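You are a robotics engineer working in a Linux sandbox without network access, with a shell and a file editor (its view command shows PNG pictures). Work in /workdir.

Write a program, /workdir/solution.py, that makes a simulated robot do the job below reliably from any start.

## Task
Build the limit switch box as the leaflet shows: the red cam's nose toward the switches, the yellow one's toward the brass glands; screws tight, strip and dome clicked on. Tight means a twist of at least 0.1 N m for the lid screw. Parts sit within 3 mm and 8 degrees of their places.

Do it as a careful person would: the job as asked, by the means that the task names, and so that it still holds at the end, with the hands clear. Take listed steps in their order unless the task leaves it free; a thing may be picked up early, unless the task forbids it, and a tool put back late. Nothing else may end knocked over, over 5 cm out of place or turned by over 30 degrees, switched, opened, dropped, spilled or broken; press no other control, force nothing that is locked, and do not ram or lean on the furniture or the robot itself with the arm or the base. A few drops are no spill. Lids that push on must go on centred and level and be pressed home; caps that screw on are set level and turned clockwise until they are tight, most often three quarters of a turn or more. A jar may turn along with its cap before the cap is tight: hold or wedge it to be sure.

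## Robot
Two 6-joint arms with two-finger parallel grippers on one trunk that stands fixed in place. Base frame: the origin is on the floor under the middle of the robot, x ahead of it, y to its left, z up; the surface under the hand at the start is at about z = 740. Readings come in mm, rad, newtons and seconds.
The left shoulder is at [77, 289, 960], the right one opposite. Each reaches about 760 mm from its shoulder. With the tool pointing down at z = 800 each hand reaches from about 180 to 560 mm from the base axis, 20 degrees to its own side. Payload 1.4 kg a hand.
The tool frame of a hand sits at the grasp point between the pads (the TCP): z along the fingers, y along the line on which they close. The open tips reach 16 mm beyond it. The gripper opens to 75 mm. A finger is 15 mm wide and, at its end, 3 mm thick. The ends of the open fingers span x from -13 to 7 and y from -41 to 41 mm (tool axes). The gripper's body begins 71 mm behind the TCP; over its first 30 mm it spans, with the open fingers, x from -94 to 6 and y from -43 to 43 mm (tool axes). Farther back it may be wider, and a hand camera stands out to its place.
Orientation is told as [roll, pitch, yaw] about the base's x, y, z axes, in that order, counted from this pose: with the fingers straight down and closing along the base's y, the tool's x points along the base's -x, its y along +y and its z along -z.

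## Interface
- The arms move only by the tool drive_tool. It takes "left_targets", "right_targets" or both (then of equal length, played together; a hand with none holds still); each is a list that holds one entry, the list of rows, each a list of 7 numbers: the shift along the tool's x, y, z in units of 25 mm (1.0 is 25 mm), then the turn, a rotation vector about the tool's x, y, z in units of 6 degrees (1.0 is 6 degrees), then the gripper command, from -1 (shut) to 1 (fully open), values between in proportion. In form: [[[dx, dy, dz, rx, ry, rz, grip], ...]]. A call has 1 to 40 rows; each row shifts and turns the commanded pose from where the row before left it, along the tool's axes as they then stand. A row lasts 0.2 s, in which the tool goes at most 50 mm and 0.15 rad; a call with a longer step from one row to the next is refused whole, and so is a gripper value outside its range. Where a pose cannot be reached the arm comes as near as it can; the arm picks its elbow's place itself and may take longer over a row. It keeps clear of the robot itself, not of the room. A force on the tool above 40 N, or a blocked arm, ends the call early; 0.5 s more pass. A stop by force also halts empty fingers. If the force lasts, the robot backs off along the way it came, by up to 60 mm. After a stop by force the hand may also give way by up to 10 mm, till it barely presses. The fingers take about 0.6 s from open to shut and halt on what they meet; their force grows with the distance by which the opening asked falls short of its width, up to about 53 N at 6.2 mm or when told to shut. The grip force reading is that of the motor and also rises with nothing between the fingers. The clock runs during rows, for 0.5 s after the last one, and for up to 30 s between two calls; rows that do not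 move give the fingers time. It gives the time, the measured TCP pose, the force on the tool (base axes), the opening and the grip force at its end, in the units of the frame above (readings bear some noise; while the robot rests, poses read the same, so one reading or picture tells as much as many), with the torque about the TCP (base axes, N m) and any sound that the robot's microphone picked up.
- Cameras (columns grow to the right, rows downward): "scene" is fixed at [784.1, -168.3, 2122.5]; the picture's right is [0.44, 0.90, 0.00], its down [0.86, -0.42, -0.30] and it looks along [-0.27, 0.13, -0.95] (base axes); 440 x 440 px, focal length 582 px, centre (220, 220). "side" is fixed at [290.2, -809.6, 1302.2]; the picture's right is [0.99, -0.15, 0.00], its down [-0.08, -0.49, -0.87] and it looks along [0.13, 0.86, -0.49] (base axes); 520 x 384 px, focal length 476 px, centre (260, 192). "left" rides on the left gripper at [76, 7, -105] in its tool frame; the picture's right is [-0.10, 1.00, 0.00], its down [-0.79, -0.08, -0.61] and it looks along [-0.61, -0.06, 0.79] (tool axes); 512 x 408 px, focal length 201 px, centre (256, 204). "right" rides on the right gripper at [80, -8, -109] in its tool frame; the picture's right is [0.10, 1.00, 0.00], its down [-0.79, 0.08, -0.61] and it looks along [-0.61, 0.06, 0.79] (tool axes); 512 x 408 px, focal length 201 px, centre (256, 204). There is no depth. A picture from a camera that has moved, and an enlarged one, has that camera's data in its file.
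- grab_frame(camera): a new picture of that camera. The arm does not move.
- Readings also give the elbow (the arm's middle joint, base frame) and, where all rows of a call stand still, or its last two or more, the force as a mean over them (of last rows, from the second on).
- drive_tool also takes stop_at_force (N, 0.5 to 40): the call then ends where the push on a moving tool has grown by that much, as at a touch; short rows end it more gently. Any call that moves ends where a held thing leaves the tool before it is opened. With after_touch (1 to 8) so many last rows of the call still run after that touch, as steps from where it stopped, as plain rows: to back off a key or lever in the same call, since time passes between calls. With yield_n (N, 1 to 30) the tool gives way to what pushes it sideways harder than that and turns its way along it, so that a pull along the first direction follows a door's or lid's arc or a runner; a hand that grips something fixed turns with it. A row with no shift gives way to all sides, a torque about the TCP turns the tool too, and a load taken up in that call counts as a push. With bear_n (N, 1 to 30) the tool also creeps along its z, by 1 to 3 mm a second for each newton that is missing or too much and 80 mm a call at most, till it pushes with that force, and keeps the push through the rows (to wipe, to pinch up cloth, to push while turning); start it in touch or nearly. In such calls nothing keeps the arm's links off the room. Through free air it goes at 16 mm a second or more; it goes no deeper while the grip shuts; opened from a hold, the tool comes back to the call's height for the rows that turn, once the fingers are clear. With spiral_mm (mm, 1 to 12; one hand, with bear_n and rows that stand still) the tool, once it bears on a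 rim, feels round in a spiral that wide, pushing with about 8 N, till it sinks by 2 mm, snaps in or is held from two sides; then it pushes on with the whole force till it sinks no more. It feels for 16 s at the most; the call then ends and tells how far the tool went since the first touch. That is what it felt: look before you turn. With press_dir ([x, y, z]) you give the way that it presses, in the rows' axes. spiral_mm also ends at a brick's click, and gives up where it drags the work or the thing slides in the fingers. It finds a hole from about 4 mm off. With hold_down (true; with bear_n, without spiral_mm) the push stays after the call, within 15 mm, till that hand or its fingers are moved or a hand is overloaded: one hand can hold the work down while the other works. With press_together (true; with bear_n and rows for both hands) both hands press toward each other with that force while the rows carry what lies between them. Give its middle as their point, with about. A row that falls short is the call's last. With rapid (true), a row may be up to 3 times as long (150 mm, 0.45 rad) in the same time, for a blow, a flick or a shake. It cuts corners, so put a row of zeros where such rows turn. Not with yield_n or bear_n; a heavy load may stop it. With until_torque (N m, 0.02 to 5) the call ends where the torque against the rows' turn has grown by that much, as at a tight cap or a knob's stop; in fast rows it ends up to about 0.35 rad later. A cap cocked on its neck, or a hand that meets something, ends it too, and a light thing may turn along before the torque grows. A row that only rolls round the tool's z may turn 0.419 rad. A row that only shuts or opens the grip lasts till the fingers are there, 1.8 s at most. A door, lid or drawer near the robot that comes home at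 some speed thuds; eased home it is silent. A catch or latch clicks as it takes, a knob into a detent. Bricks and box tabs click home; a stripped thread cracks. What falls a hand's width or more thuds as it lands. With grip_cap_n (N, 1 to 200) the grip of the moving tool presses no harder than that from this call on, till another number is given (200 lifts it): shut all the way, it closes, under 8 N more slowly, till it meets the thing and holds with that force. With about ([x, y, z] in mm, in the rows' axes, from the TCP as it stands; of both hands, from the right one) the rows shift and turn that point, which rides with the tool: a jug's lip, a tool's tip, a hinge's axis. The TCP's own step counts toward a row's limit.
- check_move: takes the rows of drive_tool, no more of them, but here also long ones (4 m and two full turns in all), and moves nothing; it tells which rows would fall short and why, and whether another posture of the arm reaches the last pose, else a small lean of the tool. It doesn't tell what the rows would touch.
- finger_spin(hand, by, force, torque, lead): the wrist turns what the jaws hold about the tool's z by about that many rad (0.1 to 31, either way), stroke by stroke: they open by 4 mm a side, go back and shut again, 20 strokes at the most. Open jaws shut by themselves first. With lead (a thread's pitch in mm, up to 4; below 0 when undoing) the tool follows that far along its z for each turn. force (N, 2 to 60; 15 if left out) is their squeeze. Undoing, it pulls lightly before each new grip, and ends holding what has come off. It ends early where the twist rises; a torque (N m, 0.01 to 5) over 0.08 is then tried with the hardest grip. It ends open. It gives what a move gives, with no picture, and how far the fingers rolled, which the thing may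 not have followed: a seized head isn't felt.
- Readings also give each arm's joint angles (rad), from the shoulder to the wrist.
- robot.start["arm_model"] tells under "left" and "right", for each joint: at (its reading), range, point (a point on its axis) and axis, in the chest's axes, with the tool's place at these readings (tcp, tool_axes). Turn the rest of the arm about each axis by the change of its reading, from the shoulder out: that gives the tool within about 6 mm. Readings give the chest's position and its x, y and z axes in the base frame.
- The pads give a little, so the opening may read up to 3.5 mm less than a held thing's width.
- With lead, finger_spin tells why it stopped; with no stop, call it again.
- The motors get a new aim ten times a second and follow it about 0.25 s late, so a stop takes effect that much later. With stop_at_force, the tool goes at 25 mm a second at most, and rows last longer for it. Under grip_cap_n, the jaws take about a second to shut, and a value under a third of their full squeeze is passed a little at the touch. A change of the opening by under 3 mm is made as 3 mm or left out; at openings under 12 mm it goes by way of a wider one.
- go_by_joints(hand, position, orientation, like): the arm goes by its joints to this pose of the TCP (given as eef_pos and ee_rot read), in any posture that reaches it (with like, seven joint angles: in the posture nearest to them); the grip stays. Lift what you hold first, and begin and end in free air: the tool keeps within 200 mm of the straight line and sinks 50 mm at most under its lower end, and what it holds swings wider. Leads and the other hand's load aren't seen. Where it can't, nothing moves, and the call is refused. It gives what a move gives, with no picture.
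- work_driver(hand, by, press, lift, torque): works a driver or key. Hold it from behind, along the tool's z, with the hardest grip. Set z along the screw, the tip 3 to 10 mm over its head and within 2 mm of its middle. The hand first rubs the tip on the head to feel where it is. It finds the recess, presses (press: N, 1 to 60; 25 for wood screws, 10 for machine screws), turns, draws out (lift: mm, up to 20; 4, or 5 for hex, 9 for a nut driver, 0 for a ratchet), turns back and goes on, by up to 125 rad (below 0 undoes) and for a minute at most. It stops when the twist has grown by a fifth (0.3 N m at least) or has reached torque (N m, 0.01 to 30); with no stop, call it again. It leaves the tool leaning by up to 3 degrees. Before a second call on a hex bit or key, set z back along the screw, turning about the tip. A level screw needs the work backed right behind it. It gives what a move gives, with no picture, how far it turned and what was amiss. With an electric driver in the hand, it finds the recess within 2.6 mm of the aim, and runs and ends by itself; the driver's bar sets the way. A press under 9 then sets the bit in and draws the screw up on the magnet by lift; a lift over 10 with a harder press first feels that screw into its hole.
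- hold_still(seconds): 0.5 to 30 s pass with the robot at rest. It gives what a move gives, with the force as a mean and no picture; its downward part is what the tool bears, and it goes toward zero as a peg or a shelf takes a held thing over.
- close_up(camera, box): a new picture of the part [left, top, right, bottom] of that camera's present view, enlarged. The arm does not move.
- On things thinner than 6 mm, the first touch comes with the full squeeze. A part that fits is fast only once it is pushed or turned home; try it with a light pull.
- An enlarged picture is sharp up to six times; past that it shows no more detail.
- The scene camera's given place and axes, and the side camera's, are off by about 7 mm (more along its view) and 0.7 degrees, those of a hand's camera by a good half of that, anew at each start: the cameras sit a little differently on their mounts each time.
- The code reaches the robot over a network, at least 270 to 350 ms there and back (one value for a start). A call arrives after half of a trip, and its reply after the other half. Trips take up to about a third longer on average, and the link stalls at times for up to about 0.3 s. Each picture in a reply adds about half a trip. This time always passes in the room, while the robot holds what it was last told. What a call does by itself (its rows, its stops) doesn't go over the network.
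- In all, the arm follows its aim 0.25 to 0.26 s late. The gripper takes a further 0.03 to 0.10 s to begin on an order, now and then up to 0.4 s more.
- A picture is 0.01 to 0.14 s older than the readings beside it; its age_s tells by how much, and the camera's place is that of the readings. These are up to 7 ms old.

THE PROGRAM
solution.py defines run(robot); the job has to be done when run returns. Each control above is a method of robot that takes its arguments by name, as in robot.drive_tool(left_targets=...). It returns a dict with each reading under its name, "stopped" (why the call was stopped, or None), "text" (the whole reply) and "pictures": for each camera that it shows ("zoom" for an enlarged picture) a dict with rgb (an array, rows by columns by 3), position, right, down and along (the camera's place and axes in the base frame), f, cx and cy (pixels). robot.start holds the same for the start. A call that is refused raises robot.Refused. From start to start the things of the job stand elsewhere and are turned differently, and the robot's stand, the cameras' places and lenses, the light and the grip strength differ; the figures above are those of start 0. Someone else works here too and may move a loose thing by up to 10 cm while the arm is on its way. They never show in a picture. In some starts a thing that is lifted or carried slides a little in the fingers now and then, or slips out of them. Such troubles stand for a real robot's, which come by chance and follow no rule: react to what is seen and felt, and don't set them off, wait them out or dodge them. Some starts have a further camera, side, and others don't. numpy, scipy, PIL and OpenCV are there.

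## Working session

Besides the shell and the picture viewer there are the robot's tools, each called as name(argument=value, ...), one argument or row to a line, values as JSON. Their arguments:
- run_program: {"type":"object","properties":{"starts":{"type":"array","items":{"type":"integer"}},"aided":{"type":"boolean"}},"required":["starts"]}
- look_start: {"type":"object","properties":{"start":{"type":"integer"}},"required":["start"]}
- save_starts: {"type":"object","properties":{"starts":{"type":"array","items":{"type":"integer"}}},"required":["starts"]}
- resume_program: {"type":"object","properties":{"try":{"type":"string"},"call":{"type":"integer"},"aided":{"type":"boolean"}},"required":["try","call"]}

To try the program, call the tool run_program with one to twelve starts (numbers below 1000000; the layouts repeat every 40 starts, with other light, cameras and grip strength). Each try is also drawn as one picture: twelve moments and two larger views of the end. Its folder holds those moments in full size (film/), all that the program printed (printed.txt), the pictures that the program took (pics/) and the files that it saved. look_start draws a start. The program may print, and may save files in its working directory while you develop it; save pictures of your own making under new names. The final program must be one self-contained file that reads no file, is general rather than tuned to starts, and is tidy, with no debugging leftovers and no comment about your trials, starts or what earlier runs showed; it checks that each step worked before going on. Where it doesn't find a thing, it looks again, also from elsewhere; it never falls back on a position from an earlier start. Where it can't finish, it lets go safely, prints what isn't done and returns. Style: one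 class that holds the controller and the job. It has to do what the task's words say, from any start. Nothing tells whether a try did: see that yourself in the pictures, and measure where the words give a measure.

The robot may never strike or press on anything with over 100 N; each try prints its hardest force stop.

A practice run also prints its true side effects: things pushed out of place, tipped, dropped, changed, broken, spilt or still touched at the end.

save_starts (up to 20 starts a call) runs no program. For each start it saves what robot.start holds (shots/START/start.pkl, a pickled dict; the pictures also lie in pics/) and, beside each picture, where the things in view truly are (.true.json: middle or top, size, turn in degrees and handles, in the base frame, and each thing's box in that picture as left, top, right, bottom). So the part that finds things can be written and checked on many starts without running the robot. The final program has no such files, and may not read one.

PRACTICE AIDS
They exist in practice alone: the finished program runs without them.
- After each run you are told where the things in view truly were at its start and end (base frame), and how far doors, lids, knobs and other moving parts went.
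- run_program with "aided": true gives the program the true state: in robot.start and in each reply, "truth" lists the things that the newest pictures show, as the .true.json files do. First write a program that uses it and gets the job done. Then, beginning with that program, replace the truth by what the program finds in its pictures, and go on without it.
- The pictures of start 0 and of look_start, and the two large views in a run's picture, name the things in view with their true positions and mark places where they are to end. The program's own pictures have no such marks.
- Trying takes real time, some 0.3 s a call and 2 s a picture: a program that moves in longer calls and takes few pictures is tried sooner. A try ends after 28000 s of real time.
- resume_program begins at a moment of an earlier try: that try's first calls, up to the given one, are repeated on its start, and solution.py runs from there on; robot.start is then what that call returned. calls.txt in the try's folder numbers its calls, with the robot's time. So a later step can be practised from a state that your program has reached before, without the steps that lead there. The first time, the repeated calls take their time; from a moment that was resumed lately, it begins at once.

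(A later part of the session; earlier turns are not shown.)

```bash
cd /workdir; cat src/f_robot.py src/d_steps.py
```

```text
class Assembler:
    """Builds the limit switch box with both arms, guided by the cameras on the hands."""

    def __init__(self, robot):
        self.robot, self.now = robot, robot.start
        chest, pictures = np.array(robot.start['chest position']), robot.start['pictures']
        self.arms = {hand: arm_geometry(robot.start['arm_model'][hand], chest) for hand in HANDS}
        self.lens = {hand: make_view(pictures[hand], camera_pose(pictures[hand])) for hand in HANDS}
        self.tints = {hand: table_tint(self.lens[hand]) for hand in HANDS}
        self.stated_mount = {hand: inverse(self.read(hand)) @ self.lens[hand]['camera'] for hand in HANDS}
        self.mount = dict(self.stated_mount)    # each camera's pose in the frame of its fingers
        self.aim = {hand: self.joints(hand) for hand in HANDS}  # where the joints are meant to be
        self.lead = dict.fromkeys(HANDS, np.zeros(6))           # how far beyond that the motors were told to go
        self.trim = dict.fromkeys(HANDS, np.zeros(6))           # the part of it that makes up for friction
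        self.opening = dict.fromkeys(HANDS, WIDE)
        self.things = {}                        # by name: kind, pose X, and whether it is part of the box yet
        self.load = None                        # what is carried: its hand, name, pose G in the hand and more
        self.unseen = ANYTHING                  # room that may hold things not yet found
        self.sightings = []                     # of the base, to learn the arms' errors from
        self.parked = set()
        self.tried = set()                      # parts that a hand has gone for
        self.heard = ''                         # the replies to the last move
        self.dice = np.random.default_rng(0)

    # ------------------------------------------------------------ moving

    def read(self, hand):
        """The tool's pose as the motors read it."""
        roll, pitch, yaw = np.degrees(self.now[f'{hand}_ee_rot'])
        return pose(rot_z(yaw) @ rot_y(pitch) @ rot_x(roll) @ DOWN, self.now[f'{hand}_eef_pos'])

    def joints(self, hand):
        return backward(self.arms[hand], self.read(hand))[0]

    def tool(self, hand):
        """Where the tool truly is."""
        return true_pose(self.arms[hand], self.read(hand))

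    def width(self, hand):
        return self.now[f'{hand}_grip_width']

    def held(self, hand):
        return self.load if self.load and self.load['hand'] == hand else None

    def drive(self, hand, q, press=0.0, **options):
        """Drives through rows of motor angles, bearing the load and pressing down by so many N."""
        arm, load = self.arms[hand], self.held(hand)
        leads = self.trim[hand] + ((KINDS[load['kind']]['weight'] if load else 0) - press) * wind_up(arm, q)
        ramp = np.linspace(self.lead[hand], leads[0], int(np.abs(leads[0] - self.lead[hand]).max() / 0.015 + 1.7))
        path = forward(arm, np.vstack([self.aim[hand] + ramp, q + leads]))[0]
        rows = [np.round([*(step[:3, 3] / 25), *(np.degrees(rotvec(step)) / 6), self.opening[hand] / 37.5 - 1], 5).tolist()
                for step in inverse(path[:-1]) @ path[1:]]
        self.parked.discard(hand)
        self.heard = ''
        for first in range(0, len(rows), 40):
            self.now = self.robot.drive_tool(**{f'{hand}_targets': [rows[first:first + 40]]}, **options)
            self.heard += self.now['text']
            cut_short = self.now['stopped'] or 'out of reach' in self.now['text']
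            if cut_short:
                break
        self.aim[hand] = self.joints(hand) if cut_short else q[-1]
        self.lead[hand] = leads[-1] * (not self.now['stopped'])
        if load:
            self.things[load['name']]['X'] = self.tool(hand) @ load['G']
            self.move_box(self.things['base']['X'])
            if self.width(hand) < 0.4 * load['width']:
                self.load = None
                raise RuntimeError(f"the {load['name']} slipped out of the fingers")
        if cut_short:
            raise RuntimeError(f'the {hand} arm was stopped on its way')

    def glide(self, hand, goal, pace=10.0, sway=0.0, calm=0):
        """Moves the aim in a straight line, by pace mm a row and circling by sway mm.

        In calm rows more the circling dies away, which leaves each joint in the middle of its play.
        """
        arm = self.arms[hand]
        here = true_pose(arm, forward(arm, self.aim[hand])[0])
        step = gap(here, goal)
        count = int(size(step, 200) / pace) + 1
        path = np.array([nudged(here, step * min((k + 1) / count, 1)) for k in range(count + calm + 1)])
        self.drive(hand, motor_joints(arm, shifted(path, circling(np.r_[np.full(count, sway), 2 * 0.85 ** np.arange(calm), 0])))[0])

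    def reach(self, hand, goal, within=1.5, pace=10.0):
        """Glides through free air, and comes to rest at the goal."""
        for _ in range(3):
            self.glide(hand, goal, pace, calm=9)
            miss = size(gap(self.tool(hand), goal), 40)
            self.trim[hand] = np.clip(self.trim[hand] + 0.8 * (self.aim[hand] - self.joints(hand)), -0.02, 0.02)
            if miss < within:
                return
        if miss > within + 3:
            raise RuntimeError(f'the {hand} hand did not get where it should')

    def set_grip(self, hand, opening, **options):
        self.opening[hand] = min(opening, WIDE)
        self.stand_still(hand, 2, **options)

    def stand_still(self, hand, count, **options):
        self.drive(hand, np.tile(self.aim[hand], (count, 1)), **options)

    def press(self, hand, force):
        """Pushes straight down with this force, from where the tool stands."""
        q = self.joints(hand)
        self.aim[hand], self.lead[hand], self.trim[hand] = q, self.lead[hand] + self.aim[hand] - q, np.zeros(6)
        self.stand_still(hand, 3, press=force)

    def rub(self, hand, middle, radius):
        """Presses lightly, and spirals out from this pose of the tool and back."""
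        path = shifted(np.tile(middle, (20, 1, 1)), circling(np.interp(range(20), [0, 3, 8, 18, 19], [1, 1, radius, 0.8, 0])))
        self.drive(hand, motor_joints(self.arms[hand], path)[0], press=2.0)

    def obstacles(self, but=()):
        if self.load:
            but = [*but, *(self.fitted() if self.load['name'] == 'base' else [self.load['name']])]
        return [(thing['X'], KINDS[thing['kind']]['blocks']) for name, thing in self.things.items() if name not in but]

    def arm_balls(self, hand, q, own):
        X, links = link_balls(self.arms[hand], q + joint_errors(self.arms[hand], q))
        return np.concatenate([carried(X, own), links], -2)

    def room(self, hand, q, own=None, but=(), alone=True):
        """The arm's clearance at rows of motor angles.

        With own, the hand's balls for work among the things, only what has been seen counts.
        """
        fixed = TRUNK
        if own is None:
            own, fixed = hand_balls(self.width(hand)), np.vstack([TRUNK, self.unseen])
            if self.held(hand):
                own = np.vstack([carried(self.load['G'], filling(KINDS[self.load['kind']]['blocks'])), own])
        balls = self.arm_balls(hand, q, own)
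        large = balls[:, len(own) - len(GRIPPER):]
        room = np.minimum(clearance(balls, [(np.eye(4), fixed), *self.obstacles(but)]),
                          between(large[:, :16], large[:, -10:-3]) + 15)
        if not alone:
            other = HANDS[hand == 'left']
            room = np.minimum(room, between(large, self.arm_balls(other, self.joints(other), hand_balls(WIDE)[-30:])))
        return room

    def route(self, hand, goal):
        """Motor angles that lead clear of everything to the goal, close together; or None."""
        arm, ends = self.arms[hand], np.array([self.aim[hand], goal])
        places, rooms = forward(arm, ends)[0][:, :3, 3], self.room(hand, ends, alone=False)

        def length(step):
            return np.linalg.norm(step * [500, 500, 400, 250, 200, 130], axis=-1)

        def line(a, b, pitch):
            return np.linspace(a, b, int(length(b - a) / pitch) + 2)

        def spare(q):
            away = np.linalg.norm(forward(arm, q)[0][:, None, :3, 3] - places, axis=-1)
            return self.room(hand, q, alone=False) - np.minimum((rooms - 2 + 0.2 * away).min(1), MARGIN)

        raised = np.array([motor_joints(arm, shifted(true_pose(arm, forward(arm, end)[0]), lift * UP))[0]
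                           for lift in (30, 70, 120, 180) for end in ends])
        back = np.vstack([ends + lean * np.array([0, -1, 0.2, 0.8, 0, 0]) for lean in (0.15, 0.35, 0.6)])
        for strays in (0, 40, 150):
            lifted = np.vstack([raised, back])
            share = self.dice.uniform(0, 1, (strays, 1))
            a, b = lifted[self.dice.integers(len(lifted), size=(2, strays))]
            nodes = np.vstack([lifted, a + share * (b - a) + self.dice.normal(0, 0.2, (strays, 6))])
            nodes = np.clip(nodes, arm['limits'][:, 0] + 0.06, arm['limits'][:, 1] - 0.06)
            nodes = nodes[(nodes[:, 2] > arm['bend'] + 0.35) & (spare(nodes) > 0)]
            way = shortest_way(np.vstack([ends, nodes]), length, lambda a, b: spare(line(a, b, 14)).min() > 0)
            if way is not None:
                return np.vstack([line(a, b, 7)[:-1] for a, b in zip(way, way[1:])] + [goal])
        return None

    def travel(self, hand, goal):
        """Goes to these motor angles, the slower the nearer to things. Tells whether there was a way."""
        self.park(HANDS[hand == 'left'])
        return self.follow(hand, self.route(hand, goal))

    def go_to(self, hand, goal, alone=True):
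        """Goes to this pose of the tool. Unless it is to work alone, the other arm stays where it is."""
        q, slack = motor_joints(self.arms[hand], goal)
        if slack < -0.03 or not (self.travel(hand, q) if alone else self.follow(hand, self.route(hand, q))):
            raise RuntimeError(f'the {hand} arm found no way')

    def follow(self, hand, way):
        if way is None:
            return False
        X = forward(self.arms[hand], way)[0]
        steps = np.array([gap(a, b) for a, b in zip(X, X[1:])])
        pace = np.clip(self.room(hand, way[1:]), 10, 36)
        rows = np.cumsum(np.r_[0, np.maximum(np.linalg.norm(steps[:, :3], axis=1),
                                             np.linalg.norm(steps[:, 3:], axis=1) * 280) / pace + 1e-6])
        marks = np.linspace(0, rows[-1], int(rows[-1]) + 2)[1:]
        self.trim[hand] = np.zeros(6)
        self.drive(hand, np.array([np.interp(marks, rows, angles) for angles in way.T]).T)
        return True

    def park(self, hand):
        """Takes an idle arm out to its own side."""
        if hand not in self.parked:
            goal = PARKED * [1 if hand == 'left' else -1, 1, 1, 1, 1, 1]
            if not self.follow(hand, self.route(hand, goal)):
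                raise RuntimeError(f'no way to park the {hand} arm')
            self.parked.add(hand)


# ---------------------------------------------------------------- the leaflet

def stage(kind_, at, turn=0, entry=0, clear=0, click=False):
    """A part's seat in the base's frame. entry is how far above it the part first meets its guides,
    clear is how far above it the part is free of the box."""
    return dict(kind=kind_, seat=pose(rot_z(turn), at), entry=entry, clear=max(entry, clear), click=click)


STEPS = {
    'lower switch': stage('switch', (-35, 0, 40), entry=30),
    'spacer': stage('spacer', (-35, 0, 50), entry=20),
    'upper switch': stage('switch', (-35, 0, 56), entry=14),
    'red cam': stage('red cam', (0, 0, 40), 180, entry=73),
    'yellow cam': stage('yellow cam', (0, 0, 56), -90, entry=57),
    'strip': stage('strip', (35, 0, 39.8), entry=4.2, clear=13, click=True),
    'lid': stage('lid', (0, 0, 48), entry=21, clear=65),
    'first screw': stage('screw', (78, 0, 44), entry=9.6, clear=25),
    'second screw': stage('screw', (-78, 0, 44), entry=9.6, clear=25),
    'drum': stage('drum', (0, 0, 101.5), entry=11.5),
    'dome': stage('dome', (0, 0, 101), entry=24.5, click=True),
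}
SCREWS = ('first screw', 'second screw')
INSIDE = tuple(STEPS)[:6]   # what the lid covers
THREAD = 5.5                # how far a screw sinks from its seat till it is tight
HEAD, RECESS = 16.5, 15.8   # the middle of its head and the bottom of its recess, from its tip
LID_TOP = 91.0
WALLS = [(pose(rot_z(turn)) @ pose(at=(out, 0, low)), high - low)     # the closed box's outer faces: lower edge, and height
         for turns, out, low, high in (((90, 270), 44.1, 31, LID_TOP), ((0, 180), 87.5, 36, 53.4)) for turn in turns]
TRIES = 7                   # of one step, before the job is given up
```

```bash
cd /workdir; cat src/j_handle.py
```

```text
    # ------------------------------------------------------------ picking up and letting go

    def watch(self, hand, name, reach):
        """Takes a new look at a part that lies on the table."""
        thing = self.things[name]
        model = model_of(thing['kind'])
        view = self.facing(self.look(hand, apply(thing['X'], model['middle']), model['radius'] + reach + 4), [name])
        X, _, firm = track(model, thing['X'], loosened(thing['firm'], 0.2 * reach, 0.1 * reach), view, reach)
        quality = judge(thing['kind'], X, [view])[0]
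        self.note('watch', name, quality, np.degrees(np.linalg.norm(gap(thing['X'], X)[3:])), gap(thing['X'], X)[:3])
        if quality < KINDS[thing['kind']]['least'] - 0.12:
            raise RuntimeError(f'the {name} is not where it was')
        thing.update(X=X, firm=firm)

    def pick(self, name, plan):
        hand, thing = plan['hand'], self.things[name]
        thing['X'] = thing['X'] @ plan['twin']

        def short_by(rise):
            return drawn_back(thing['X'] @ plan['tool'], rise, name)

        self.go_to(hand, short_by(HOVER))
        self.set_grip(hand, WIDE if name == 'driver' else plan['width'] + 11)
        self.watch(hand, name, 12)
        for rise in (30, 9):
            self.reach(hand, short_by(rise), 3)
            self.watch(hand, name, 4)
        self.glide(hand, short_by(0), 3, calm=7)
        self.set_grip(hand, 0, grip_cap_n=KINDS[thing['kind']]['squeeze'])
        self.note('grip', name, self.width(hand), plan['width'], self.now[f'{hand}_grip_force'], gap(self.tool(hand), short_by(0))[:3])
        if not -4.5 < self.width(hand) - plan['width'] < 2:
            raise RuntimeError(f'the fingers missed the {name}')
        G, tool = inverse(plan['tool']), self.tool(hand)
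        self.load = dict(hand=hand, name=name, kind=thing['kind'], home=thing['X'], host='base',
                         G=G, taken=G, slid=False, width=self.width(hand))
        gently, in_all = (70, 86) if name == 'driver' else (14, HOVER)
        self.glide(hand, shifted(tool, gently * UP), 4)
        self.glide(hand, shifted(tool, in_all * UP), 15)
        self.note('sag', gap(shifted(tool, in_all * UP), self.tool(hand)) * [1, 1, 1, 57, 57, 57], self.now[f'{hand}_ft_force'])
        self.watch_load()

    def watch_load(self):
        """Sees how the load sits in the fingers: as it was taken, or else as it has slid. Returns the views."""
        hand, name, kind_ = (self.load[key] for key in ('hand', 'name', 'kind'))
        model = model_of(kind_)
        spots = [(90 * UP, 80), (5 * UP, 24)] if name == 'driver' else [(model['middle'], model['radius'] + 12)]
        views = [self.look(hand, apply(self.things[name]['X'], point), radius) for point, radius in spots]
        seen, tool = [self.facing(view, [name]) for view in views], views[0]['tool']
        if kind_ == 'screw':
            self.load['taken'] = swung_screw(self.load['taken'], seen[0])
        taken = tool @ self.load['taken']
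        grasp = tool[:3, :3], apply(tool, 10 * UP) - taken[:3, 3]
        held = best_fit(model, [taken], seen, 2, model['fine'], (taken, firmness([1, 0.5, 1], [1.2, 3, 1.2], *grasp)), 2)[0]
        swung = [tool @ pose(rot_y(turn), 10 * UP) @ pose(at=-10 * UP) @ self.load['taken']
                 for turn in np.arange(-4, 5) * min(6, 250 / model['radius'])]
        slid = best_fit(model, [held, *search(model, swung, seen[0], 9 + 0.07 * model['radius'], 2)], seen,
                        min(0.2 * model['radius'], 6), model['fine'], (taken, firmness([5, 0.7, 5], [2, 12, 2], *grasp)), 3)[0]
        quality, other = (judge(kind_, X, seen)[0] for X in (held, slid))
        self.note('load', name, quality, other, gap(self.load['taken'], inverse(tool) @ held) * [1, 1, 1, 57, 57, 57])
        if other > max(quality + 0.07 * (model['radius'] < SMALL), KINDS[kind_]['least'] - 0.1):
            self.note('SLID', gap(self.load['taken'], inverse(tool) @ slid) * [1, 1, 1, 57, 57, 57])
            quality, held = other, slid
            self.load.update(taken=inverse(tool) @ slid, slid=self.load['slid'] or size(gap(taken, slid), 30) > 2.5)
        if quality > KINDS[kind_]['least'] - 0.2:
            self.load['G'], self.things[name]['X'] = inverse(tool) @ held, held
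        return views

    def let_go(self, rise):
        """Opens the fingers a little, and draws them back from the load."""
        hand, name, self.load = self.load['hand'], self.load['name'], None
        self.set_grip(hand, WIDE if name == 'driver' else self.width(hand) + 8)
        tool = self.tool(hand)
        self.glide(hand, drawn_back(tool, 14, name), 4)
        self.glide(hand, drawn_back(tool, rise, name), 15)

    def put_down(self, put):
        """Sets the load down at this pose."""
        hand = self.load['hand']
        self.go_to(hand, shifted(put @ inverse(self.load['G']), HOVER * UP))
        self.watch_load()
        tool = put @ inverse(self.load['G'])
        self.reach(hand, shifted(tool, 8 * UP))
        for height in range(5, -12, -3):
            self.glide(hand, shifted(tool, height * UP), 1, 1.2)
            self.note('lower', height, self.tool(hand)[2, 3] - tool[2, 3], self.now[f'{hand}_ft_force'])
            if self.tool(hand)[2, 3] - tool[2, 3] - height > 3:
                break
        self.glide(hand, shifted(self.tool(hand), -UP))
        self.let_go(HOVER)

    # ------------------------------------------------------------ fitting a part

    def fitted(self):
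        return ['base', *(name for name, thing in self.things.items() if 'seat' in thing)]

    def move_box(self, X):
        self.things['base']['X'] = X
        for name in self.fitted()[1:]:
            self.things[name]['X'] = X @ self.things[name]['seat']

    def box(self):
        """The model of the box as far as it is built."""
        names = [name for name in self.fitted()[1:] if name not in INSIDE or 'lid' not in self.fitted()]
        return box_model(tuple((self.things[name]['kind'], *self.things[name]['seat'].ravel()) for name in names))

    def watch_box(self, hand, reach, *more):
        """Takes a new look at the box. Tells whether it is within reach of where it was, for all that the camera shows."""
        before, model = self.things['base']['X'], self.box()
        views = [self.facing(view, self.fitted()) for view in (self.look(hand, apply(before, 55 * UP), 92 + reach), *more)]
        if len(visible_edges(model, before, views[0], 5000)[0]) < 100:
            return True
        prior = before, firmness(0.4 * reach, 0.15 * reach, about=55 * UP)
        X, score, H = best_fit(model, [before], views, reach, 0.25, prior, 3 if reach > 4 else 0)
        self.note('box', score, gap(before, X) * [1, 1, 1, 57, 57, 57], np.sqrt(np.diag(np.linalg.inv(H + prior[1])))[:3])
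        if score > BOX_FITS:
            self.move_box(X)
        return score > BOX_FITS or reach < 12 and self.watch_box(hand, 12, *more)

    def find_box(self):
        """Looks for the box anew from high above, round where it was. Returns the hand that has found it."""
        before, model = self.things['base']['X'], self.box()
        for _ in range(5):
            middle, wanted = apply(before, 50 * UP), unit([*self.dice.normal(0, 0.4, 2), -1])
            hand = self.vantage(HANDS, middle, 300, lambda along, q: -3 * along @ wanted, list(self.things))
            if hand:
                view = self.look(hand, middle, 210)
                guesses = search(model, [before @ pose(rot_z(turn)) for turn in range(-50, 51, 10)], view, 120, 3)
                self.move_box(best_fit(model, [before, *guesses], [view], 10, 0.8, hops=3)[0])
                if self.watch_box(hand, 12):
                    return hand
                self.move_box(before)
        raise LookupError('the box was lost from sight')

    def offset(self, seat, reach=3):
        """Looks how far the load is from its seat: a shift and a turn, in the axes of what it goes into."""
        hand, name, host = (self.load[key] for key in ('hand', 'name', 'host'))
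        views = self.watch_load()
        if host == 'base' and not self.watch_box(hand, reach, *views):
            raise RuntimeError('the box is not where it was')
        off = gap(seat, inverse(self.things[host]['X']) @ self.things[name]['X'])
        self.note('OFFSET', off * [1, 1, 1, 57, 57, 57], self.now[f"{hand}_ft_force"])
        return off

    def over(self, seat, height):
        """The tool's pose at which the load is this high above its seat."""
        return self.things[self.load['host']]['X'] @ shifted(seat, height * UP) @ inverse(self.load['G'])

    def line_up(self, seat, height):
        for _ in range(3):
            self.reach(self.load['hand'], self.over(seat, height), 2)
            off = self.offset(seat)
            if np.hypot(*off[:2]) < 0.9 and np.linalg.norm(off[3:]) < np.radians(1.2):
                break

    def engage(self, seat, entry):
        """Lines the load up over the mouth of its guides and works it in. Returns its height over the seat."""
        hand, name = self.load['hand'], self.load['name']
        for radius in (1.8, 2.4, 3.2):
            self.line_up(seat, entry + 4)
            if self.load['slid'] and np.isinf(self.trouble(hand, self.over(seat, 1)[None], self.load['width'] + 7, [0], [name])[0]):
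                raise RuntimeError(f'the {name} has slid too far in the fingers')
            aside = np.zeros(3)
            for _ in range(3):
                self.glide(hand, self.over(shifted(seat, aside), entry - 1), 1, 1)
                self.rub(hand, self.over(shifted(seat, aside), entry - 1), radius)
                off = self.offset(seat)
                if off[2] < entry - 1.8:
                    return off[2]
                aside -= 0.8 * np.clip(off[:3] - [0, 0, entry - 0.5], -2, 2)
        raise RuntimeError(f'the {name} did not find its guides')

    def insert(self, seat, step):
        """Brings the load over its seat and down its guides."""
        hand, jams = self.load['hand'], 0
        self.go_to(hand, self.over(seat, step['clear'] + 30))
        self.offset(seat, 8)
        self.reach(hand, self.over(seat, step['clear'] + 10), 3)
        self.offset(seat)
        height = self.engage(seat, step['entry'])
        while height > 1.2:
            self.glide(hand, self.over(seat, max(height - 18, -3)), 1.6, 1.2 + 0.5 * jams)
            before, height = height, self.offset(seat)[2]
            if height > before - 1:
                if height < (6 if step['click'] else 2.2):
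                    break
                jams += 1
                self.glide(hand, self.over(seat, height + 3), 3)
                if jams > 3:
                    raise RuntimeError(f"the {self.load['name']} did not go down")
        if step['click']:
            self.press_home(seat)

    def press_home(self, seat):
        """Presses ever harder till the load clicks, then tries it with a light pull."""
        hand = self.load['hand']
        for force in (9, 15, 21, 27, 33):
            self.press(hand, force)
            self.note('press', force, self.now[f'{hand}_ft_force'])
            if 'heard:' in self.heard:
                break
        self.press(hand, 1)
        self.offset(seat)
        self.press(hand, -3)
        if self.offset(seat)[2] > 2:
            raise RuntimeError(f"the {self.load['name']} did not click home")

    def upend(self, wall, height):
        """Strokes a screw's shank up past a wall of the box, which swings it in the fingers till it points down."""
        hand = self.load['hand']

        def beside(away, up):
            return self.things['base']['X'] @ wall @ pose(DOWN, (away, 0, up)) @ pose(at=-apply(self.load['G'], HEAD * UP))

        self.go_to(hand, beside(28, 90))
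        if not self.watch_box(hand, 8):
            raise RuntimeError('the box is not where it was')
        self.reach(hand, beside(28, -8), 3)
        self.watch_box(hand, 4)
        for away, up in ((12.5, -8), (11, 3), (3, 13)):
            self.glide(hand, beside(away, up), 2)
            self.note('stroke', gap(beside(away, up), self.tool(hand))[:3], self.now[f'{hand}_ft_force'], self.width(hand), self.now[f'{hand}_grip_force'])
        for away in (0, -3, -6, -9):
            self.glide(hand, beside(away + 2, height - 3), 4)
            self.glide(hand, beside(away, height + 14), 2, 1)
            self.note('stroke', gap(beside(away, height + 14), self.tool(hand))[:3], self.now[f'{hand}_ft_force'], self.width(hand), self.now[f'{hand}_grip_force'])
            self.glide(hand, beside(22, height + 6), 5)
            self.watch_load()
            self.note('UPEND', away, np.degrees(np.arcsin(self.load['G'][:2, 2])), apply(self.load['G'], HEAD * UP), self.now[f'{hand}_ft_force'])
            if self.load['G'][0, 2] > -0.12:
                break
            self.glide(hand, beside(16, height - 6), 4)
        self.set_grip(hand, 0, grip_cap_n=30)
        self.glide(hand, beside(25, 100))
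        self.note('firm', self.width(hand), self.now[f'{hand}_grip_force'])

    def confirm(self, hand, name, seat):
        """Looks whether a part sits in its seat. If so it is part of the box from now on."""
        kind_, believed = STEPS[name]['kind'], self.things.pop(name, None)
        model = model_of(kind_)
        self.things[name] = dict(kind=kind_, X=self.things['base']['X'] @ seat)
        view = self.look(hand, apply(self.things[name]['X'], model['middle']), model['radius'] + 12)
        self.watch_box(hand, 6, view)
        X, seen = self.things['base']['X'] @ seat, [self.facing(view, [name])]
        Y = best_fit(model, [X], seen, 3, model['fine'], (X, firmness(1.5, 3)), 2)[0]
        quality = judge(kind_, Y, seen)[0]
        self.note('CONFIRM', name, quality, gap(X, Y) * [1, 1, 1, 57, 57, 57])
        if quality > KINDS[kind_]['least'] + 0.1 and size(gap(X, Y), 20) < 3:
            self.things[name].update(X=X, seat=seat)
            return True
        del self.things[name]
        if believed:
            self.things[name] = believed
        return False
```

```bash
cd /workdir; cat src/m_job.py src/k_screw.py
```

```text
    # ------------------------------------------------------------ the job

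    def back_off(self, hand):
        """Draws a hand straight up till it is clear of things. A load comes along, unless it sits fast."""
        self.press(hand, 0)
        if not self.held(hand) and self.opening[hand] == 0:
            self.set_grip(hand, self.width(hand) + 8)
        for pace in (4, 8, 8, 10, 10, 10):
            goal = shifted(self.tool(hand), 20 * UP)
            if self.room(hand, self.joints(hand)[None])[0] > MARGIN or motor_joints(self.arms[hand], goal)[1] < 0:
                break
            self.glide(hand, goal, pace, 1)
            if self.held(hand) and goal[2, 3] - self.tool(hand)[2, 3] > 16:
                self.press(hand, 0)
                self.let_go(20)
        self.aim[hand] = self.joints(hand)

    def recover(self):
        """After a mishap: draws the hands clear, sees where the box is, and lays a part that is still held aside."""
        for hand in sorted(set(HANDS) - self.parked, key=lambda hand: not self.held(hand)):
            self.back_off(hand)
        if self.load and self.load['name'] == 'base':
            self.put_down(self.load['home'])
        self.find_box()
        if self.load and self.load['name'] in STEPS:
            self.put_down(self.plan_aside())

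    def persist(self, action, *arguments):
        """Tries an action till it works."""
        for attempt in range(TRIES):
            try:
                if attempt:
                    self.recover()
                return action(*arguments)
            except (RuntimeError, self.robot.Refused) as mishap:
                self.note('MISHAP', mishap)
                print(f'Mishap: {mishap}')
        raise RuntimeError(f'it went wrong {TRIES} times')

    def site_base(self):
        for _ in range(3):
            plan = self.plan_site()
            if not plan:
                return
            self.things['base']['firm'] = firmness(2, 1)
            self.pick('base', plan)
            self.put_down(plan['put'])
            if not self.watch_box(plan['hand'], 8):
                raise RuntimeError('the base does not stand where it was put')

    def fit(self, name):
        """Takes a part to its seat, by way of the table where it has to be gripped anew."""
        step = STEPS[name]
        if name in self.things and self.things[name]['X'][2, 3] > TABLE + 35 and self.confirm(self.find_box(), name, step['seat']):
            return
        for _ in range(5):
            if name not in self.things:
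                self.seek(name)
            elif name in self.tried:
                near = apply(self.things[name]['X'], model_of(step['kind'])['middle'])
                if near[2] > TABLE + 45 or not self.inspect(name):
                    self.seek(name, near)
            self.tried.add(name)
            plan = self.plan(name)
            self.note('PLAN', name, plan['hand'], plan['cost'], 'put' in plan, plan['width'], angle((plan.get('seat', plan.get('put')) @ plan['tool'])[:3, 2], -UP))
            self.pick(name, plan)
            if 'seat' in plan:
                if name in SCREWS:
                    plan['seat'] = self.point_down(name)
                self.insert(plan['seat'], step)
                self.let_go(step['clear'] + 30)
                if not self.confirm(plan['hand'], name, plan['seat']):
                    raise RuntimeError(f'the {name} is not seen in its seat')
                return
            self.put_down(plan['put'])
        raise RuntimeError(f'no grip takes the {name} to its seat')

    def point_down(self, name):
        """Swings the held screw upright where that helps. Returns the seat that suits the hold."""
        hand = self.load['hand']
        cost, wall = self.plan_upending(hand)
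        if np.isfinite(cost) and self.load['G'][0, 2] < -0.3:
            self.upend(*wall)
        cost, seats = self.seat_costs(hand, name, inverse(self.load['G'])[None], np.array([self.load['width']]))
        if np.isinf(cost[0]):
            raise RuntimeError(f'the {name} sits badly in the fingers')
        return seats[0]

    def leave(self):
        """Puts away what is still held, and takes the hands clear."""
        if self.load and self.load['name'] == 'driver':
            self.recover()
            self.stow_driver()
        elif self.load:
            self.recover()
        for hand in sorted(set(HANDS) - self.parked):
            self.back_off(hand)
            self.park(hand)

    def build(self):
        def fitting(*names):
            return [(f'fit the {name}', self.fit, name) for name in names]

        todo = [('find the things', self.survey), ('set the base within reach', self.site_base), *fitting(*INSIDE),
                ('set the base within reach of the driver', self.site_base), *fitting('lid', *SCREWS),
                *[(f'tighten the {name}', self.tighten, name) for name in SCREWS],
                ('put the driver back', self.stow_driver), *fitting('drum', 'dome')]
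        try:
            while todo:
                self.persist(*todo[0][1:])
                self.note('DONE', todo[0][0])
                del todo[0]
            print('The box is built.')
        except (RuntimeError, LookupError) as failure:
            print(f'Stopped, as {failure}. Not done:', '; '.join(words for words, *_ in todo))
        try:
            self.persist(self.leave)
        except (RuntimeError, LookupError) as failure:
            print(f'The hands could not be cleared, as {failure}.')


def run(robot):
    Assembler(robot).build()

    # ------------------------------------------------------------ driving the screws

    def plan_driver(self):
        """The grip for the driver. The nearer the hand is to its axis, the better the camera sees the screw."""
        X, best = self.things['driver']['X'], dict(cost=np.inf)
        for tilt, hand, twin in itertools.product(range(30, 66, 5), HANDS, KINDS['driver']['twins']):
            tool = X @ twin @ driver_hold(tilt)
            cost = ((tilt - 30) / 14) ** 2 + self.trouble(hand, np.array([tool, shifted(tool, 50 * UP)]), WIDE, (0, 45), ['driver']).max()
            if cost < best['cost'] and np.isfinite(self.trouble(hand, drawn_back(tool, HOVER, 'driver')[None], WIDE, [0], ['driver'])[0]):
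                cost += max(self.plan_driving(hand, driver_hold(tilt), name)[0] for name in SCREWS)
                if cost < best['cost']:
                    best = dict(cost=cost, hand=hand, tool=driver_hold(tilt), width=42, twin=twin)
        if np.isinf(best['cost']):
            raise RuntimeError('no grip takes the driver to the screws')
        return best

    def plan_driving(self, hand, hold, name):
        """A cost, the driver's seat in a screw, and the pose in which the other hand can hold the lid down."""
        box, helper = self.things['base']['X'], HANDS[hand == 'left']
        recess = apply(STEPS[name]['seat'], RECESS * UP)
        seats = pose(axis_turns(2, np.radians(np.arange(0, 360, 10))), recess)
        tools = box @ seats @ hold
        toward_box = unit((seats @ hold)[:, :2, 2]) @ unit(-recess[:2])
        costs = self.trouble(hand, tools, 42, (0, 55), ['driver']) + 3 * np.maximum(0.2 - toward_box, 0) ** 2
        rests = np.array([pose(rot_z(turn) @ rot_y(tilt) @ DOWN, (x, y, LID_TOP + 6 * np.sin(np.radians(abs(tilt))))) @ pose(at=-16 * UP)
                          for x in (-45, 45) for y in (-22, 0, 22) for tilt in range(-45, 46, 15) for turn in range(0, 360, 20)])
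        rest_costs = (self.trouble(helper, box @ rests, 16, (8, 45), ())
                      + 1.4 - np.linalg.norm(rests[:, :2, 3] - recess[:2], axis=1) / 100)
        rests, rest_costs = rests[np.isfinite(rest_costs)], rest_costs[np.isfinite(rest_costs)]

        def swept(arm, X, rise, own):
            q = motor_joints(self.arms[arm], np.stack([X, shifted(X, rise * UP)], -3))[0]
            return self.arm_balls(arm, q, own).reshape(*X.shape[:-2], 2 * len(own) + 20, 4)

        others, options = swept(helper, box @ rests, 45, hand_balls(16)[-40:]), []
        own = np.vstack([carried(inverse(hold), filling(KINDS['driver']['blocks'][:2])), hand_balls(42)[-40:]])
        for k in np.flatnonzero(np.isfinite(costs) & (len(rests) > 0)):
            room = between(others, swept(hand, tools[k], 55, own))
            total = np.where(room > 15, costs[k] + rest_costs + 4 * np.maximum(1 - room / 60, 0) ** 2, np.inf)
            options.append((total.min(), seats[k], rests[total.argmin()]))
        return min(options, key=lambda option: option[0], default=(np.inf, None, None))

    def hold_down(self, hand, rest):
        """Presses on the lid with the fingertips, since the driver would turn the loose box along."""
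        self.set_grip(hand, 16)
        self.go_to(hand, self.things['base']['X'] @ shifted(rest, 45 * UP), alone=False)
        if not self.watch_box(hand, 12):
            raise RuntimeError('the box is not where it was')
        rest = self.things['base']['X'] @ rest
        self.reach(hand, shifted(rest, 8 * UP), 3)
        self.glide(hand, shifted(rest, -6 * UP), 2)
        self.press(hand, 20)
        self.note('HOLD', gap(rest, self.tool(hand)) * [1, 1, 1, 57, 57, 57], self.now[f'{hand}_ft_force'])
        if np.linalg.norm(gap(rest, self.tool(hand))[:3]) > 10:
            raise RuntimeError(f'the {hand} hand slid off the lid')

    def tighten(self, name):
        """Drives a screw in till the clutch clicks. The driver runs as long as it is pressed."""
        if not self.load:
            self.pick('driver', self.plan_driver())
            self.things['stand']['X'] = self.load['home'] @ inverse(IN_STAND)
        hand, helper = self.load['hand'], HANDS[self.load['hand'] == 'left']
        cost, seat, rest = self.plan_driving(hand, inverse(self.load['G']), name)
        self.note('DRIVING', name, cost, angle(self.load['G'][:3, 2], -UP))
        if np.isinf(cost):
            raise RuntimeError(f'the driver does not reach the {name}')
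        self.go_to(hand, self.over(seat, 55))
        self.hold_down(helper, rest)
        self.watch_load()
        self.reach(hand, self.over(seat, 20), 3)
        self.offset(seat, 8)
        self.line_up(seat, 8)
        self.glide(hand, self.over(seat, -6), 0.7, 1.5)
        if np.hypot(*self.offset(seat)[:2]) > 3:
            raise RuntimeError(f'the driver missed the head of the {name}')
        self.press(hand, 12)
        for _ in range(15):
            self.note('running', (inverse(self.things['base']['X']) @ self.things['driver']['X'])[:3, 3] - seat[:3, 3], self.now[f'{hand}_ft_force'], self.now[f'{hand}_wrist_torque'])
            clicked = 'heard: click' in self.heard
            if clicked:
                break
            self.stand_still(hand, 1, press=12)
        self.press(hand, 0.5)
        self.glide(hand, self.over(seat, 8), 2, 1.5)
        self.glide(hand, self.over(seat, 55))
        self.back_off(helper)
        if not (clicked and self.confirm(hand, name, shifted(STEPS[name]['seat'], -THREAD * UP))):
            raise RuntimeError(f'the {name} did not come tight')

    def stow_driver(self):
        if self.load:
            hand, self.load['host'] = self.load['hand'], 'stand'
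            self.watch_load()
            self.insert(IN_STAND, dict(entry=60, clear=62, click=False))
            self.let_go(HOVER)
            self.watch(hand, 'driver', 8)
        elif not self.inspect('driver'):
            raise RuntimeError('the driver is not in its stand')
```

```bash
cd /workdir; cat src/i_plan.py src/e_space.py
```

```text
    # ------------------------------------------------------------ planning a grip

    def trouble(self, hand, tools, openings, rises, but):
        """What it costs to work at each tool pose, coming down from the rises above it: infinite if it cannot be done."""
        room, slack = np.full(len(tools), FAR), np.where(tools[:, 2, 2] < -0.4, 1.0, 0.0)
        openings = np.broadcast_to(np.round(openings), len(tools))
        for rise in rises:
            left = np.flatnonzero((room > 0.7) & (slack > 0.05))
            q, spare = motor_joints(self.arms[hand], shifted(tools[left], rise * way_out(tools[left])))
            slack[left] = np.minimum(slack[left], spare)
            for opening in set(openings[left]):
                these = (openings[left] == opening) & (spare > 0.05)
                if these.any():
                    gaps = self.room(hand, q[these], hand_balls(opening), but)
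                    room[left[these]] = np.minimum(room[left[these]], gaps)
        cost = 1.5 * np.maximum(1 - room / 7, 0) ** 2 + 25 * np.maximum(0.3 - slack, 0) ** 2
        return np.where((room > 0.7) & (slack > 0.05), cost + 2 * (1 + tools[:, 2, 2]), np.inf)

    def pick_costs(self, hand, name, X, index):
        """For these holds of a part at X: the cost of picking it up, and its twin pose that allows this."""
        kind_ = self.things[name]['kind']
        tools, widths, costs = (column[index] for column in holds(kind_))
        twins = X @ KINDS[kind_]['twins']
        cost = self.trouble(hand, (twins[:, None] @ tools).reshape(-1, 4, 4), np.tile(np.minimum(widths + 11, WIDE), len(twins)),
                            (0, HOVER, 10, 30), [name]).reshape(len(twins), -1)
        return cost.min(0) + costs, twins[cost.argmin(0)]

    def seat_costs(self, hand, name, tools, widths):
        """For these holds of a part: the cost of bringing it to its seat, and the twin seat that allows this."""
        step, box = STEPS[name], self.things['base']['X']
        seats = step['seat'] @ KINDS[step['kind']]['twins']
        at = (box @ seats[:, None] @ tools).reshape(-1, 4, 4)
        level = np.abs(at[:, 2, 1]) < 0.1
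        cost = np.full(len(at), np.inf)
        cost[level] = self.trouble(hand, at[level], np.tile(widths + 7, len(seats))[level],
                                   (0, step['clear'] + 30, 8, 20, 40), [name])
        eye_level = at[:, 2, :3] @ unit(self.mount[hand][:3, 3] - 12 * UP)
        cost = (cost + 8 * step['click'] * (1 + at[:, 2, 2]) + 10 * np.maximum(0.65 - eye_level, 0) ** 2).reshape(len(seats), -1)
        return cost.min(0), seats[cost.argmin(0)]

    def plan_upending(self, hand):
        """A cost, and the wall of the box at which this hand can best swing a screw upright."""
        def cost(wall, height):
            tools = self.things['base']['X'] @ wall @ pose(np.array([DOWN, DOWN]), [(13, 0, 3), (29, 0, 3)])
            return self.trouble(hand, tools, 11, (0, 30, 60, 100), SCREWS).max() + 0.5 * (height < 30)

        return min(((cost(*wall), wall) for wall in WALLS), key=lambda option: option[0])

    def settled(self, name):
        """A part's pose, raised or lowered till it rests on the table or a plate."""
        X = self.things[name]['X']
        points = apply(X, model_of(self.things[name]['kind'])['point'])
        plates = [(self.things[plate]['X'], KINDS[plate]['blocks']) for plate in PLATES if plate in self.things]
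        shifts = np.arange(-8, 8, 0.25)
        room = clearance(np.c_[points, np.zeros(len(points))] + shifts[:, None, None] * [0, 0, 1, 0], plates)
        return shifted(X, shifts[np.argmax(room > 0.4)] * UP) if room[0] < 0.4 < room[-1] else X

    def plan(self, name):
        """The best next move of a part: straight to its seat, or to a spot where it can be taken better."""
        X, options = self.settled(name), []
        tools, widths, costs = holds(STEPS[name]['kind'])
        picks = {hand: self.pick_costs(hand, name, X, slice(None)) for hand in HANDS}
        seats = {hand: self.seat_costs(hand, name, tools, widths) for hand in HANDS}
        for hand, (cost, _) in seats.items() if name in SCREWS else ():
            upright, tip_forward = tools[:, 2, 2] < -0.99, (tools[:, 2, 0] < -0.4) & (tools[:, 2, 2] < 0.3) & (widths > 10)
            cost[tip_forward] = np.minimum(cost[tip_forward], cost[upright].min() + self.plan_upending(hand)[0])

        def option(hand, k, cost, **goal):
            return dict(cost=cost, hand=hand, tool=tools[k], width=widths[k], twin=inverse(X) @ picks[hand][1][k], **goal)

        def cheapest(cost):
            index = np.argsort(cost + self.dice.uniform(0, 1.5, len(cost)))[:60]
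            return index[np.isfinite(cost[index])]

        for hand in HANDS:
            cost = picks[hand][0] + seats[hand][0]
            options.append(option(hand, cost.argmin(), cost.min(), seat=seats[hand][1][cost.argmin()]))
        takes = {hand: cheapest(picks[hand][0]) for hand in HANDS}
        gives = {hand: cheapest(seats[hand][0] + costs) for hand in HANDS}
        for put, lying, cost in self.stopovers(name):
            least = min(option['cost'] for option in options)
            onward = np.inf if least > REGRIP + cost else -1
            for hand, index in gives.items():
                if len(index) and onward > 0:
                    onward = min(onward, (self.pick_costs(hand, name, lying, index)[0] + seats[hand][0][index]).min())
            onward = min(onward, 30 + 10 * (1 - abs(lying[2, :3] @ KINDS[STEPS[name]['kind']]['rests'][0][2])))
            for hand, index in takes.items():
                if len(index) and 0 < onward < least - REGRIP - cost:
                    put_cost, poses = self.pick_costs(hand, name, put, index)
                    total = 0.5 * (picks[hand][0][index] + put_cost) + onward + REGRIP + cost
                    options.append(option(hand, index[total.argmin()], total.min(), put=poses[total.argmin()]))
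        best = min(options, key=lambda option: option['cost'])
        if not np.isfinite(best['cost']):
            raise RuntimeError(f'no grip reaches the {name}')
        return best

    def stopovers(self, name):
        """Poses on free spots at which a part could be let go: each with how it will then lie, and a cost."""
        kind_ = STEPS[name]['kind']
        radius = model_of(kind_)['radius']
        grid = np.array([(x, y, TABLE + 4) for x in range(290, 480, 15) for y in range(-400, 401, 15)], float)
        spot = np.array([(x, y, 0, 0) for x in range(-99, 100, 9) for y in range(-99, 100, 9) if np.hypot(x, y) < radius + 12], float)
        rims = grid[:, None] + np.c_[ring(radius + 10, n=8), np.zeros(8)]
        on_plate = self.taken(rims.reshape(-1, 3), but=[other for other in self.things if other not in PLATES]).reshape(-1, 8)
        grid[:, 2] = TABLE + 8 * on_plate.all(1)
        free = clearance(np.c_[grid + 3 * UP, 0 * grid[:, 0]][:, None] + spot, self.obstacles([name]), 0) > 0
        free &= ~self.taken(grid + 4 * UP, radius + 22, [name, *PLATES])
        merit = np.where(free, self.dice.uniform(0, 20, len(grid)) - 0.3 * np.abs(grid[:, 0] - 360), -np.inf)
        spots = []
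        for y in (0, 170, -170, 0, 330, -330):
            best = np.argmax(merit - 0.5 * np.abs(grid[:, 1] - y))
            if np.isfinite(merit[best]):
                spots.append(grid[best])
            merit[np.linalg.norm(grid - grid[best], axis=1) < 60] = -np.inf
        usual, *others = KINDS[kind_]['rests']
        ways = [(usual, usual, 0)]
        if abs(self.things[name]['X'][2, :3] @ usual[2]) < 0.8:
            ways += [(lean @ usual, usual, 3) for turn in (22, -22) for lean in (rot_x(turn), rot_y(turn))]
        ways += [(rest, rest, 5) for rest in others] + ([(self.things[name]['X'][:3, :3], usual, 15)] if self.load else [])
        for (R, rest, cost), spot, turn in itertools.product(ways, spots, range(0, 360, 45)):
            spin = rot_z(turn + self.dice.uniform(0, 45))
            yield *(shifted(resting(kind_, spin @ way, spot), (spot[2] - TABLE + 0.5) * UP) for way in (R, rest)), cost

    def plan_aside(self):
        """Where the load can be let go as it is held, if need be from a little above the table."""
        hand, name = self.load['hand'], self.load['name']
        puts, costs = zip(*[(shifted(put, drop * UP) @ twin, cost + drop) for put, _, cost in self.stopovers(name)
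                            for twin in KINDS[self.load['kind']]['twins'] for drop in (0, 5, 12)])
        costs = costs + self.trouble(hand, np.array(puts) @ inverse(self.load['G']), self.load['width'] + 9, (0, HOVER), [name])
        if np.isinf(costs.min()):
            raise RuntimeError(f'there is no spot to put the {name} down')
        return puts[costs.argmin()]

    def plan_site(self):
        """A move of the base to where both arms can work on it, slanting and clear of the parts; None if it stands well."""
        X = self.things['base']['X']
        x, y, turn = np.array([(*X[:2, 3], heading(X)), *itertools.product(
            range(290, 481, 10), range(-170, 211, 10), (10, 25, 40, 190, 205, 220))]).T
        sites = pose(axis_turns(2, np.radians(turn)), np.c_[x, y, np.full(len(x), TABLE)])
        foot = np.array([(a, b, 4, 0) for a in range(-70, 71, 20) for b in (-42, 0, 42)], float)
        level = clearance(carried(sites, foot), self.obstacles(self.fitted()), 0) > 8
        room = clearance(carried(sites, filling(np.array([block(88, 50, 0, 32)]))), self.obstacles([*self.fitted(), *PLATES]), 0)
        costs = ((x - 350) / 70) ** 2 + ((y - 50) / 130) ** 2 + (((turn + 65) % 180 - 90) / 20) ** 2 + 3 * (1 - room / FAR) ** 2
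        better = np.flatnonzero(level & (room > 10) & (costs < costs[0] - 1.5))
        better, best = better[np.argsort(costs[better])], dict(cost=np.inf)
        tools, widths, _ = holds('base')
        for hand in HANDS if len(better) else ():
            picks = self.pick_costs(hand, 'base', X, slice(None))[0]
            index = np.flatnonzero(picks < picks.min() + 4)
            for k in better[np.unique((len(better) * np.linspace(0, 0.999, 40) ** 2).astype(int))] if len(index) else ():
                total = costs[k] + 0.3 * (picks[index] + self.pick_costs(hand, 'base', sites[k], index)[0])
                if total.min() < best['cost']:
                    best = dict(cost=total.min(), hand=hand, tool=tools[index[total.argmin()]], width=widths[0],
                                twin=np.eye(4), put=sites[k])
        self.note('SITE', costs[0], best['cost'], X[:2, 3], heading(X), best.get('put', X)[:2, 3], heading(best.get('put', X)))
        return best if 'put' in best else None


# ---------------------------------------------------------------- keeping clear
# An obstacle is a pose and its blocks. What moves is a set of balls: rows of centre and radius.

WIDE = 75.0     # the gripper's full opening
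FAR = 40.0      # clearances are told up to this
MARGIN = 20.0   # the clearance kept on longer moves
HOVER = 72.0    # how far above a part on the table such a move ends
REGRIP = 4.0    # the cost of putting a part down to take it anew
PAD_POINTS = [(0, 6), (0, 4), (0, 2), (3, 4), (3.5, 2.5), (-3, 4)]     # across the pad, and from its end
PARKED = np.array([1.1, 0.1, 1.45, 1.4, 0, 0])
ANYTHING = np.array([block(400, 900, 700, 1020, x=830), block(400, 900, 700, 880, x=500)])
LOW_THINGS = np.array([block(400, 900, 700, 788, x=500), *[block(200, 200, 700, 870, 890, s * 640) for s in BOTH]])
TRUNK = np.array([block(125, 440, 785, 855, x=38), post(50, 855, 1700, x=-35),
                  *[post(55, 855, 1010, 60, s * 289) for s in BOTH]])


def distance(blocks, points):
    """Signed distance from each point to the nearest of the blocks."""
    def beyond(a, b):
        return np.hypot(np.maximum(a, 0), np.maximum(b, 0)) + np.minimum(np.maximum(a, b), 0)

    d = np.abs(points[..., None, :] - blocks[:, :3]) - blocks[:, 3:6]
    return beyond(beyond(d[..., 0], d[..., 1]) - blocks[:, 6], d[..., 2]).min(-1)


def bounds(blocks):
    half = blocks[:, 3:6] + blocks[:, 6:] * [1, 1, 0]
    return (blocks[:, :3] - half).min(0), (blocks[:, :3] + half).max(0)


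def clearance(balls, obstacles, floor=TABLE):
    """For each set of balls, the least gap to the floor and the obstacles."""
    centres, radii = balls[..., :3], balls[..., 3]
    room = np.minimum((centres[..., 2] - radii).min(1) - floor, FAR)
    low_end, high_end = centres - radii[..., None] - FAR, centres + radii[..., None] + FAR
    for X, blocks in obstacles:
        low, high = bounds(blocks)
        middle, half = apply(X, (low + high) / 2), np.abs(X[:3, :3]) @ (high - low) / 2
        sets, which = np.nonzero(low_end[..., 2] < middle[2] + half[2])
        near = ((low_end[sets, which] < middle + half) & (high_end[sets, which] > middle - half)).all(1)
        sets, which = sets[near], which[near]
        np.minimum.at(room, sets, distance(blocks, apply(inverse(X), centres[sets, which])) - radii[sets, which])
    return room


def between(balls, others):
    """For each set of balls, the least gap to the other balls."""
    apart = np.linalg.norm(balls[..., :, None, :3] - others[..., None, :, :3], axis=-1)
    return (apart - balls[..., :, None, 3] - others[..., None, :, 3]).min((-1, -2))


def carried(X, balls):
    """Balls that ride on each of the poses X."""
    centres = balls[:, :3] @ np.swapaxes(X[..., :3, :3], -1, -2) + X[..., None, :3, 3]
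    return np.concatenate([centres, np.broadcast_to(balls[:, 3:], centres.shape[:-1] + (1,))], -1)


def filling(blocks):
    """Balls that roughly fill the blocks."""
    balls = []
    for row in blocks:
        half = row[3:6] + row[6] * np.array([1, 1, 0])
        radius = np.clip(half.min(), 4, 16)
        steps = [np.linspace(-h, h, int(np.ceil(h / radius)) + 1) for h in np.maximum(half - radius, 0)]
        centres = np.stack(np.meshgrid(*steps), -1).reshape(-1, 3) + row[:3]
        balls.append(np.c_[centres, np.full(len(centres), radius)])
    return np.vstack(balls)


GRIPPER = np.array([*[(x, y, -82, 17) for x in (-80, -56, -32, -8) for y in (-30, 0, 30)],
                    (-87, 0, -100, 28), (20, 0, -122, 18), (50, 0, -120, 18), (85, 0, -115, 32),
                    *[(-44, 0, z, 38) for z in (-110, -140, -170)]], float)


@functools.lru_cache(64)
def hand_balls(opening):
    """The hand in the tool's frame; the last ones are the gripper's body and the camera."""
    balls = []
    for z, back, inner, outer, count in [(14.8, -7.8, 0, 2.4, 4), (11, -11, 0, 3.2, 5), (6, -16, 0.4, 4.2, 5),
                                         (0, -22, 1, 5.4, 6), (-8, -32, 1.6, 7.4, 7), (-18, -44, 1, 12, 5),
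                                         (-30, -60, 1, 18, 5), (-45, -94, 2, 25, 5), (-60, -94, 0, 26, 5)]:
        radius = (outer - inner) / 2
        balls += [(x, s * (opening + outer + inner) / 2, z, radius)
                  for x in np.linspace(back + radius, 6.5 - radius, count) for s in BOTH]
    return np.vstack([balls, GRIPPER])


@functools.cache
def holds(name):
    """The ways to hold a kind of part: the tool's poses in the part's frame, the part's width there, and a cost."""
    ways = []
    for centre, line, width, cost in KINDS[name]['grips']:
        across = unit(cross(line, UP if abs(line[2]) < 0.9 else np.array([1.0, 0, 0])))
        for side, turn, (aside, depth) in itertools.product(BOTH, range(0, 360, 15), PAD_POINTS):
            along = rot(line * np.radians(turn)) @ across
            R = np.c_[cross(side * line, along), side * line, along]
            ways.append((pose(R, centre - R @ [aside, 0, 16 - depth]), width,
                         cost + 0.07 * (6 - depth) ** 2 + 0.02 * aside ** 2))
    tools, widths, costs = (np.array(column) for column in zip(*ways))
    balls = np.array([carried(tool, hand_balls(width + 3)) for tool, width in zip(tools, widths)])
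    fits = clearance(balls, [(np.eye(4), KINDS[name]['blocks'])], -np.inf) > 0.2
    return tools[fits], widths[fits], costs[fits]


def driver_hold(tilt):
    """The tool's pose on the driver's sides, tilted from its axis so that the camera is on the side of the tip."""
    R = rot_y(tilt) @ rot_x(180)
    return pose(R, np.interp(tilt, [30, 40, 50, 55], [150, 144, 132, 129]) * UP - 8 * R[:, 2])


def way_out(tools):
    """The way that is nearest to straight up for each tool, with the fingers moving in their own plane."""
    return unit(UP - tools[..., 2:3, 1] * tools[..., :3, 1])


def drawn_back(tool, by, name):
    """The tool drawn back from a thing: upward, but endwise from the driver, which stands higher than the fingers."""
    return shifted(tool, by * (-1.4 * tool[:3, 2] if name == 'driver' else way_out(tool)))


def link_balls(arm, q):
    """Tool poses for the true joint angles q, and balls round upper arm, forearm and wrist."""
    X, chain = forward(arm, q)
    shoulder, elbow, pitch, wrist = np.moveaxis(chain, -2, 0)
    motor = (axis_turns(2, q[..., 0]) @ axis_turns(1, q[..., 1:4].sum(-1) - np.pi))[..., :, 0]
    forearm = (axis_turns(2, q[..., 0]) @ axis_turns(1, q[..., 1:3].sum(-1)))[..., :, 2] * arm['fore'] * np.cos(arm['bend'])
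    centres = [shoulder + t * (elbow - shoulder) for t in (0.5, 0.75, 1)]
    centres += [pitch - t * forearm for t in (1, 0.75, 0.5, 0.25, 0)] + [wrist + 35 * motor, wrist + 70 * motor]
    radii = np.broadcast_to(np.array([45, 45, 55, 45, 42, 40, 40, 50, 45, 45])[:, None], q.shape[:-1] + (10, 1))
    return X, np.concatenate([np.stack(centres, -2), radii], -1)


def shortest_way(nodes, length, is_free):
    """The shortest chain of free straight steps from the first node to the second, or None."""
    cost, checked = length(nodes[:, None] - nodes) + 20, set()
    for _ in range(150):
        before = dijkstra(cost, indices=0, return_predecessors=True)[1]
        if before[1] < 0:
            break
        way = [1]
        while way[-1]:
            way.append(before[way[-1]])
        for a, b in zip(way, way[1:]):
            if (a, b) not in checked and not is_free(nodes[a], nodes[b]):
                cost[a, b] = cost[b, a] = np.inf
                break
            checked.add((a, b))
        else:
            return nodes[way[::-1]]
    return None
```

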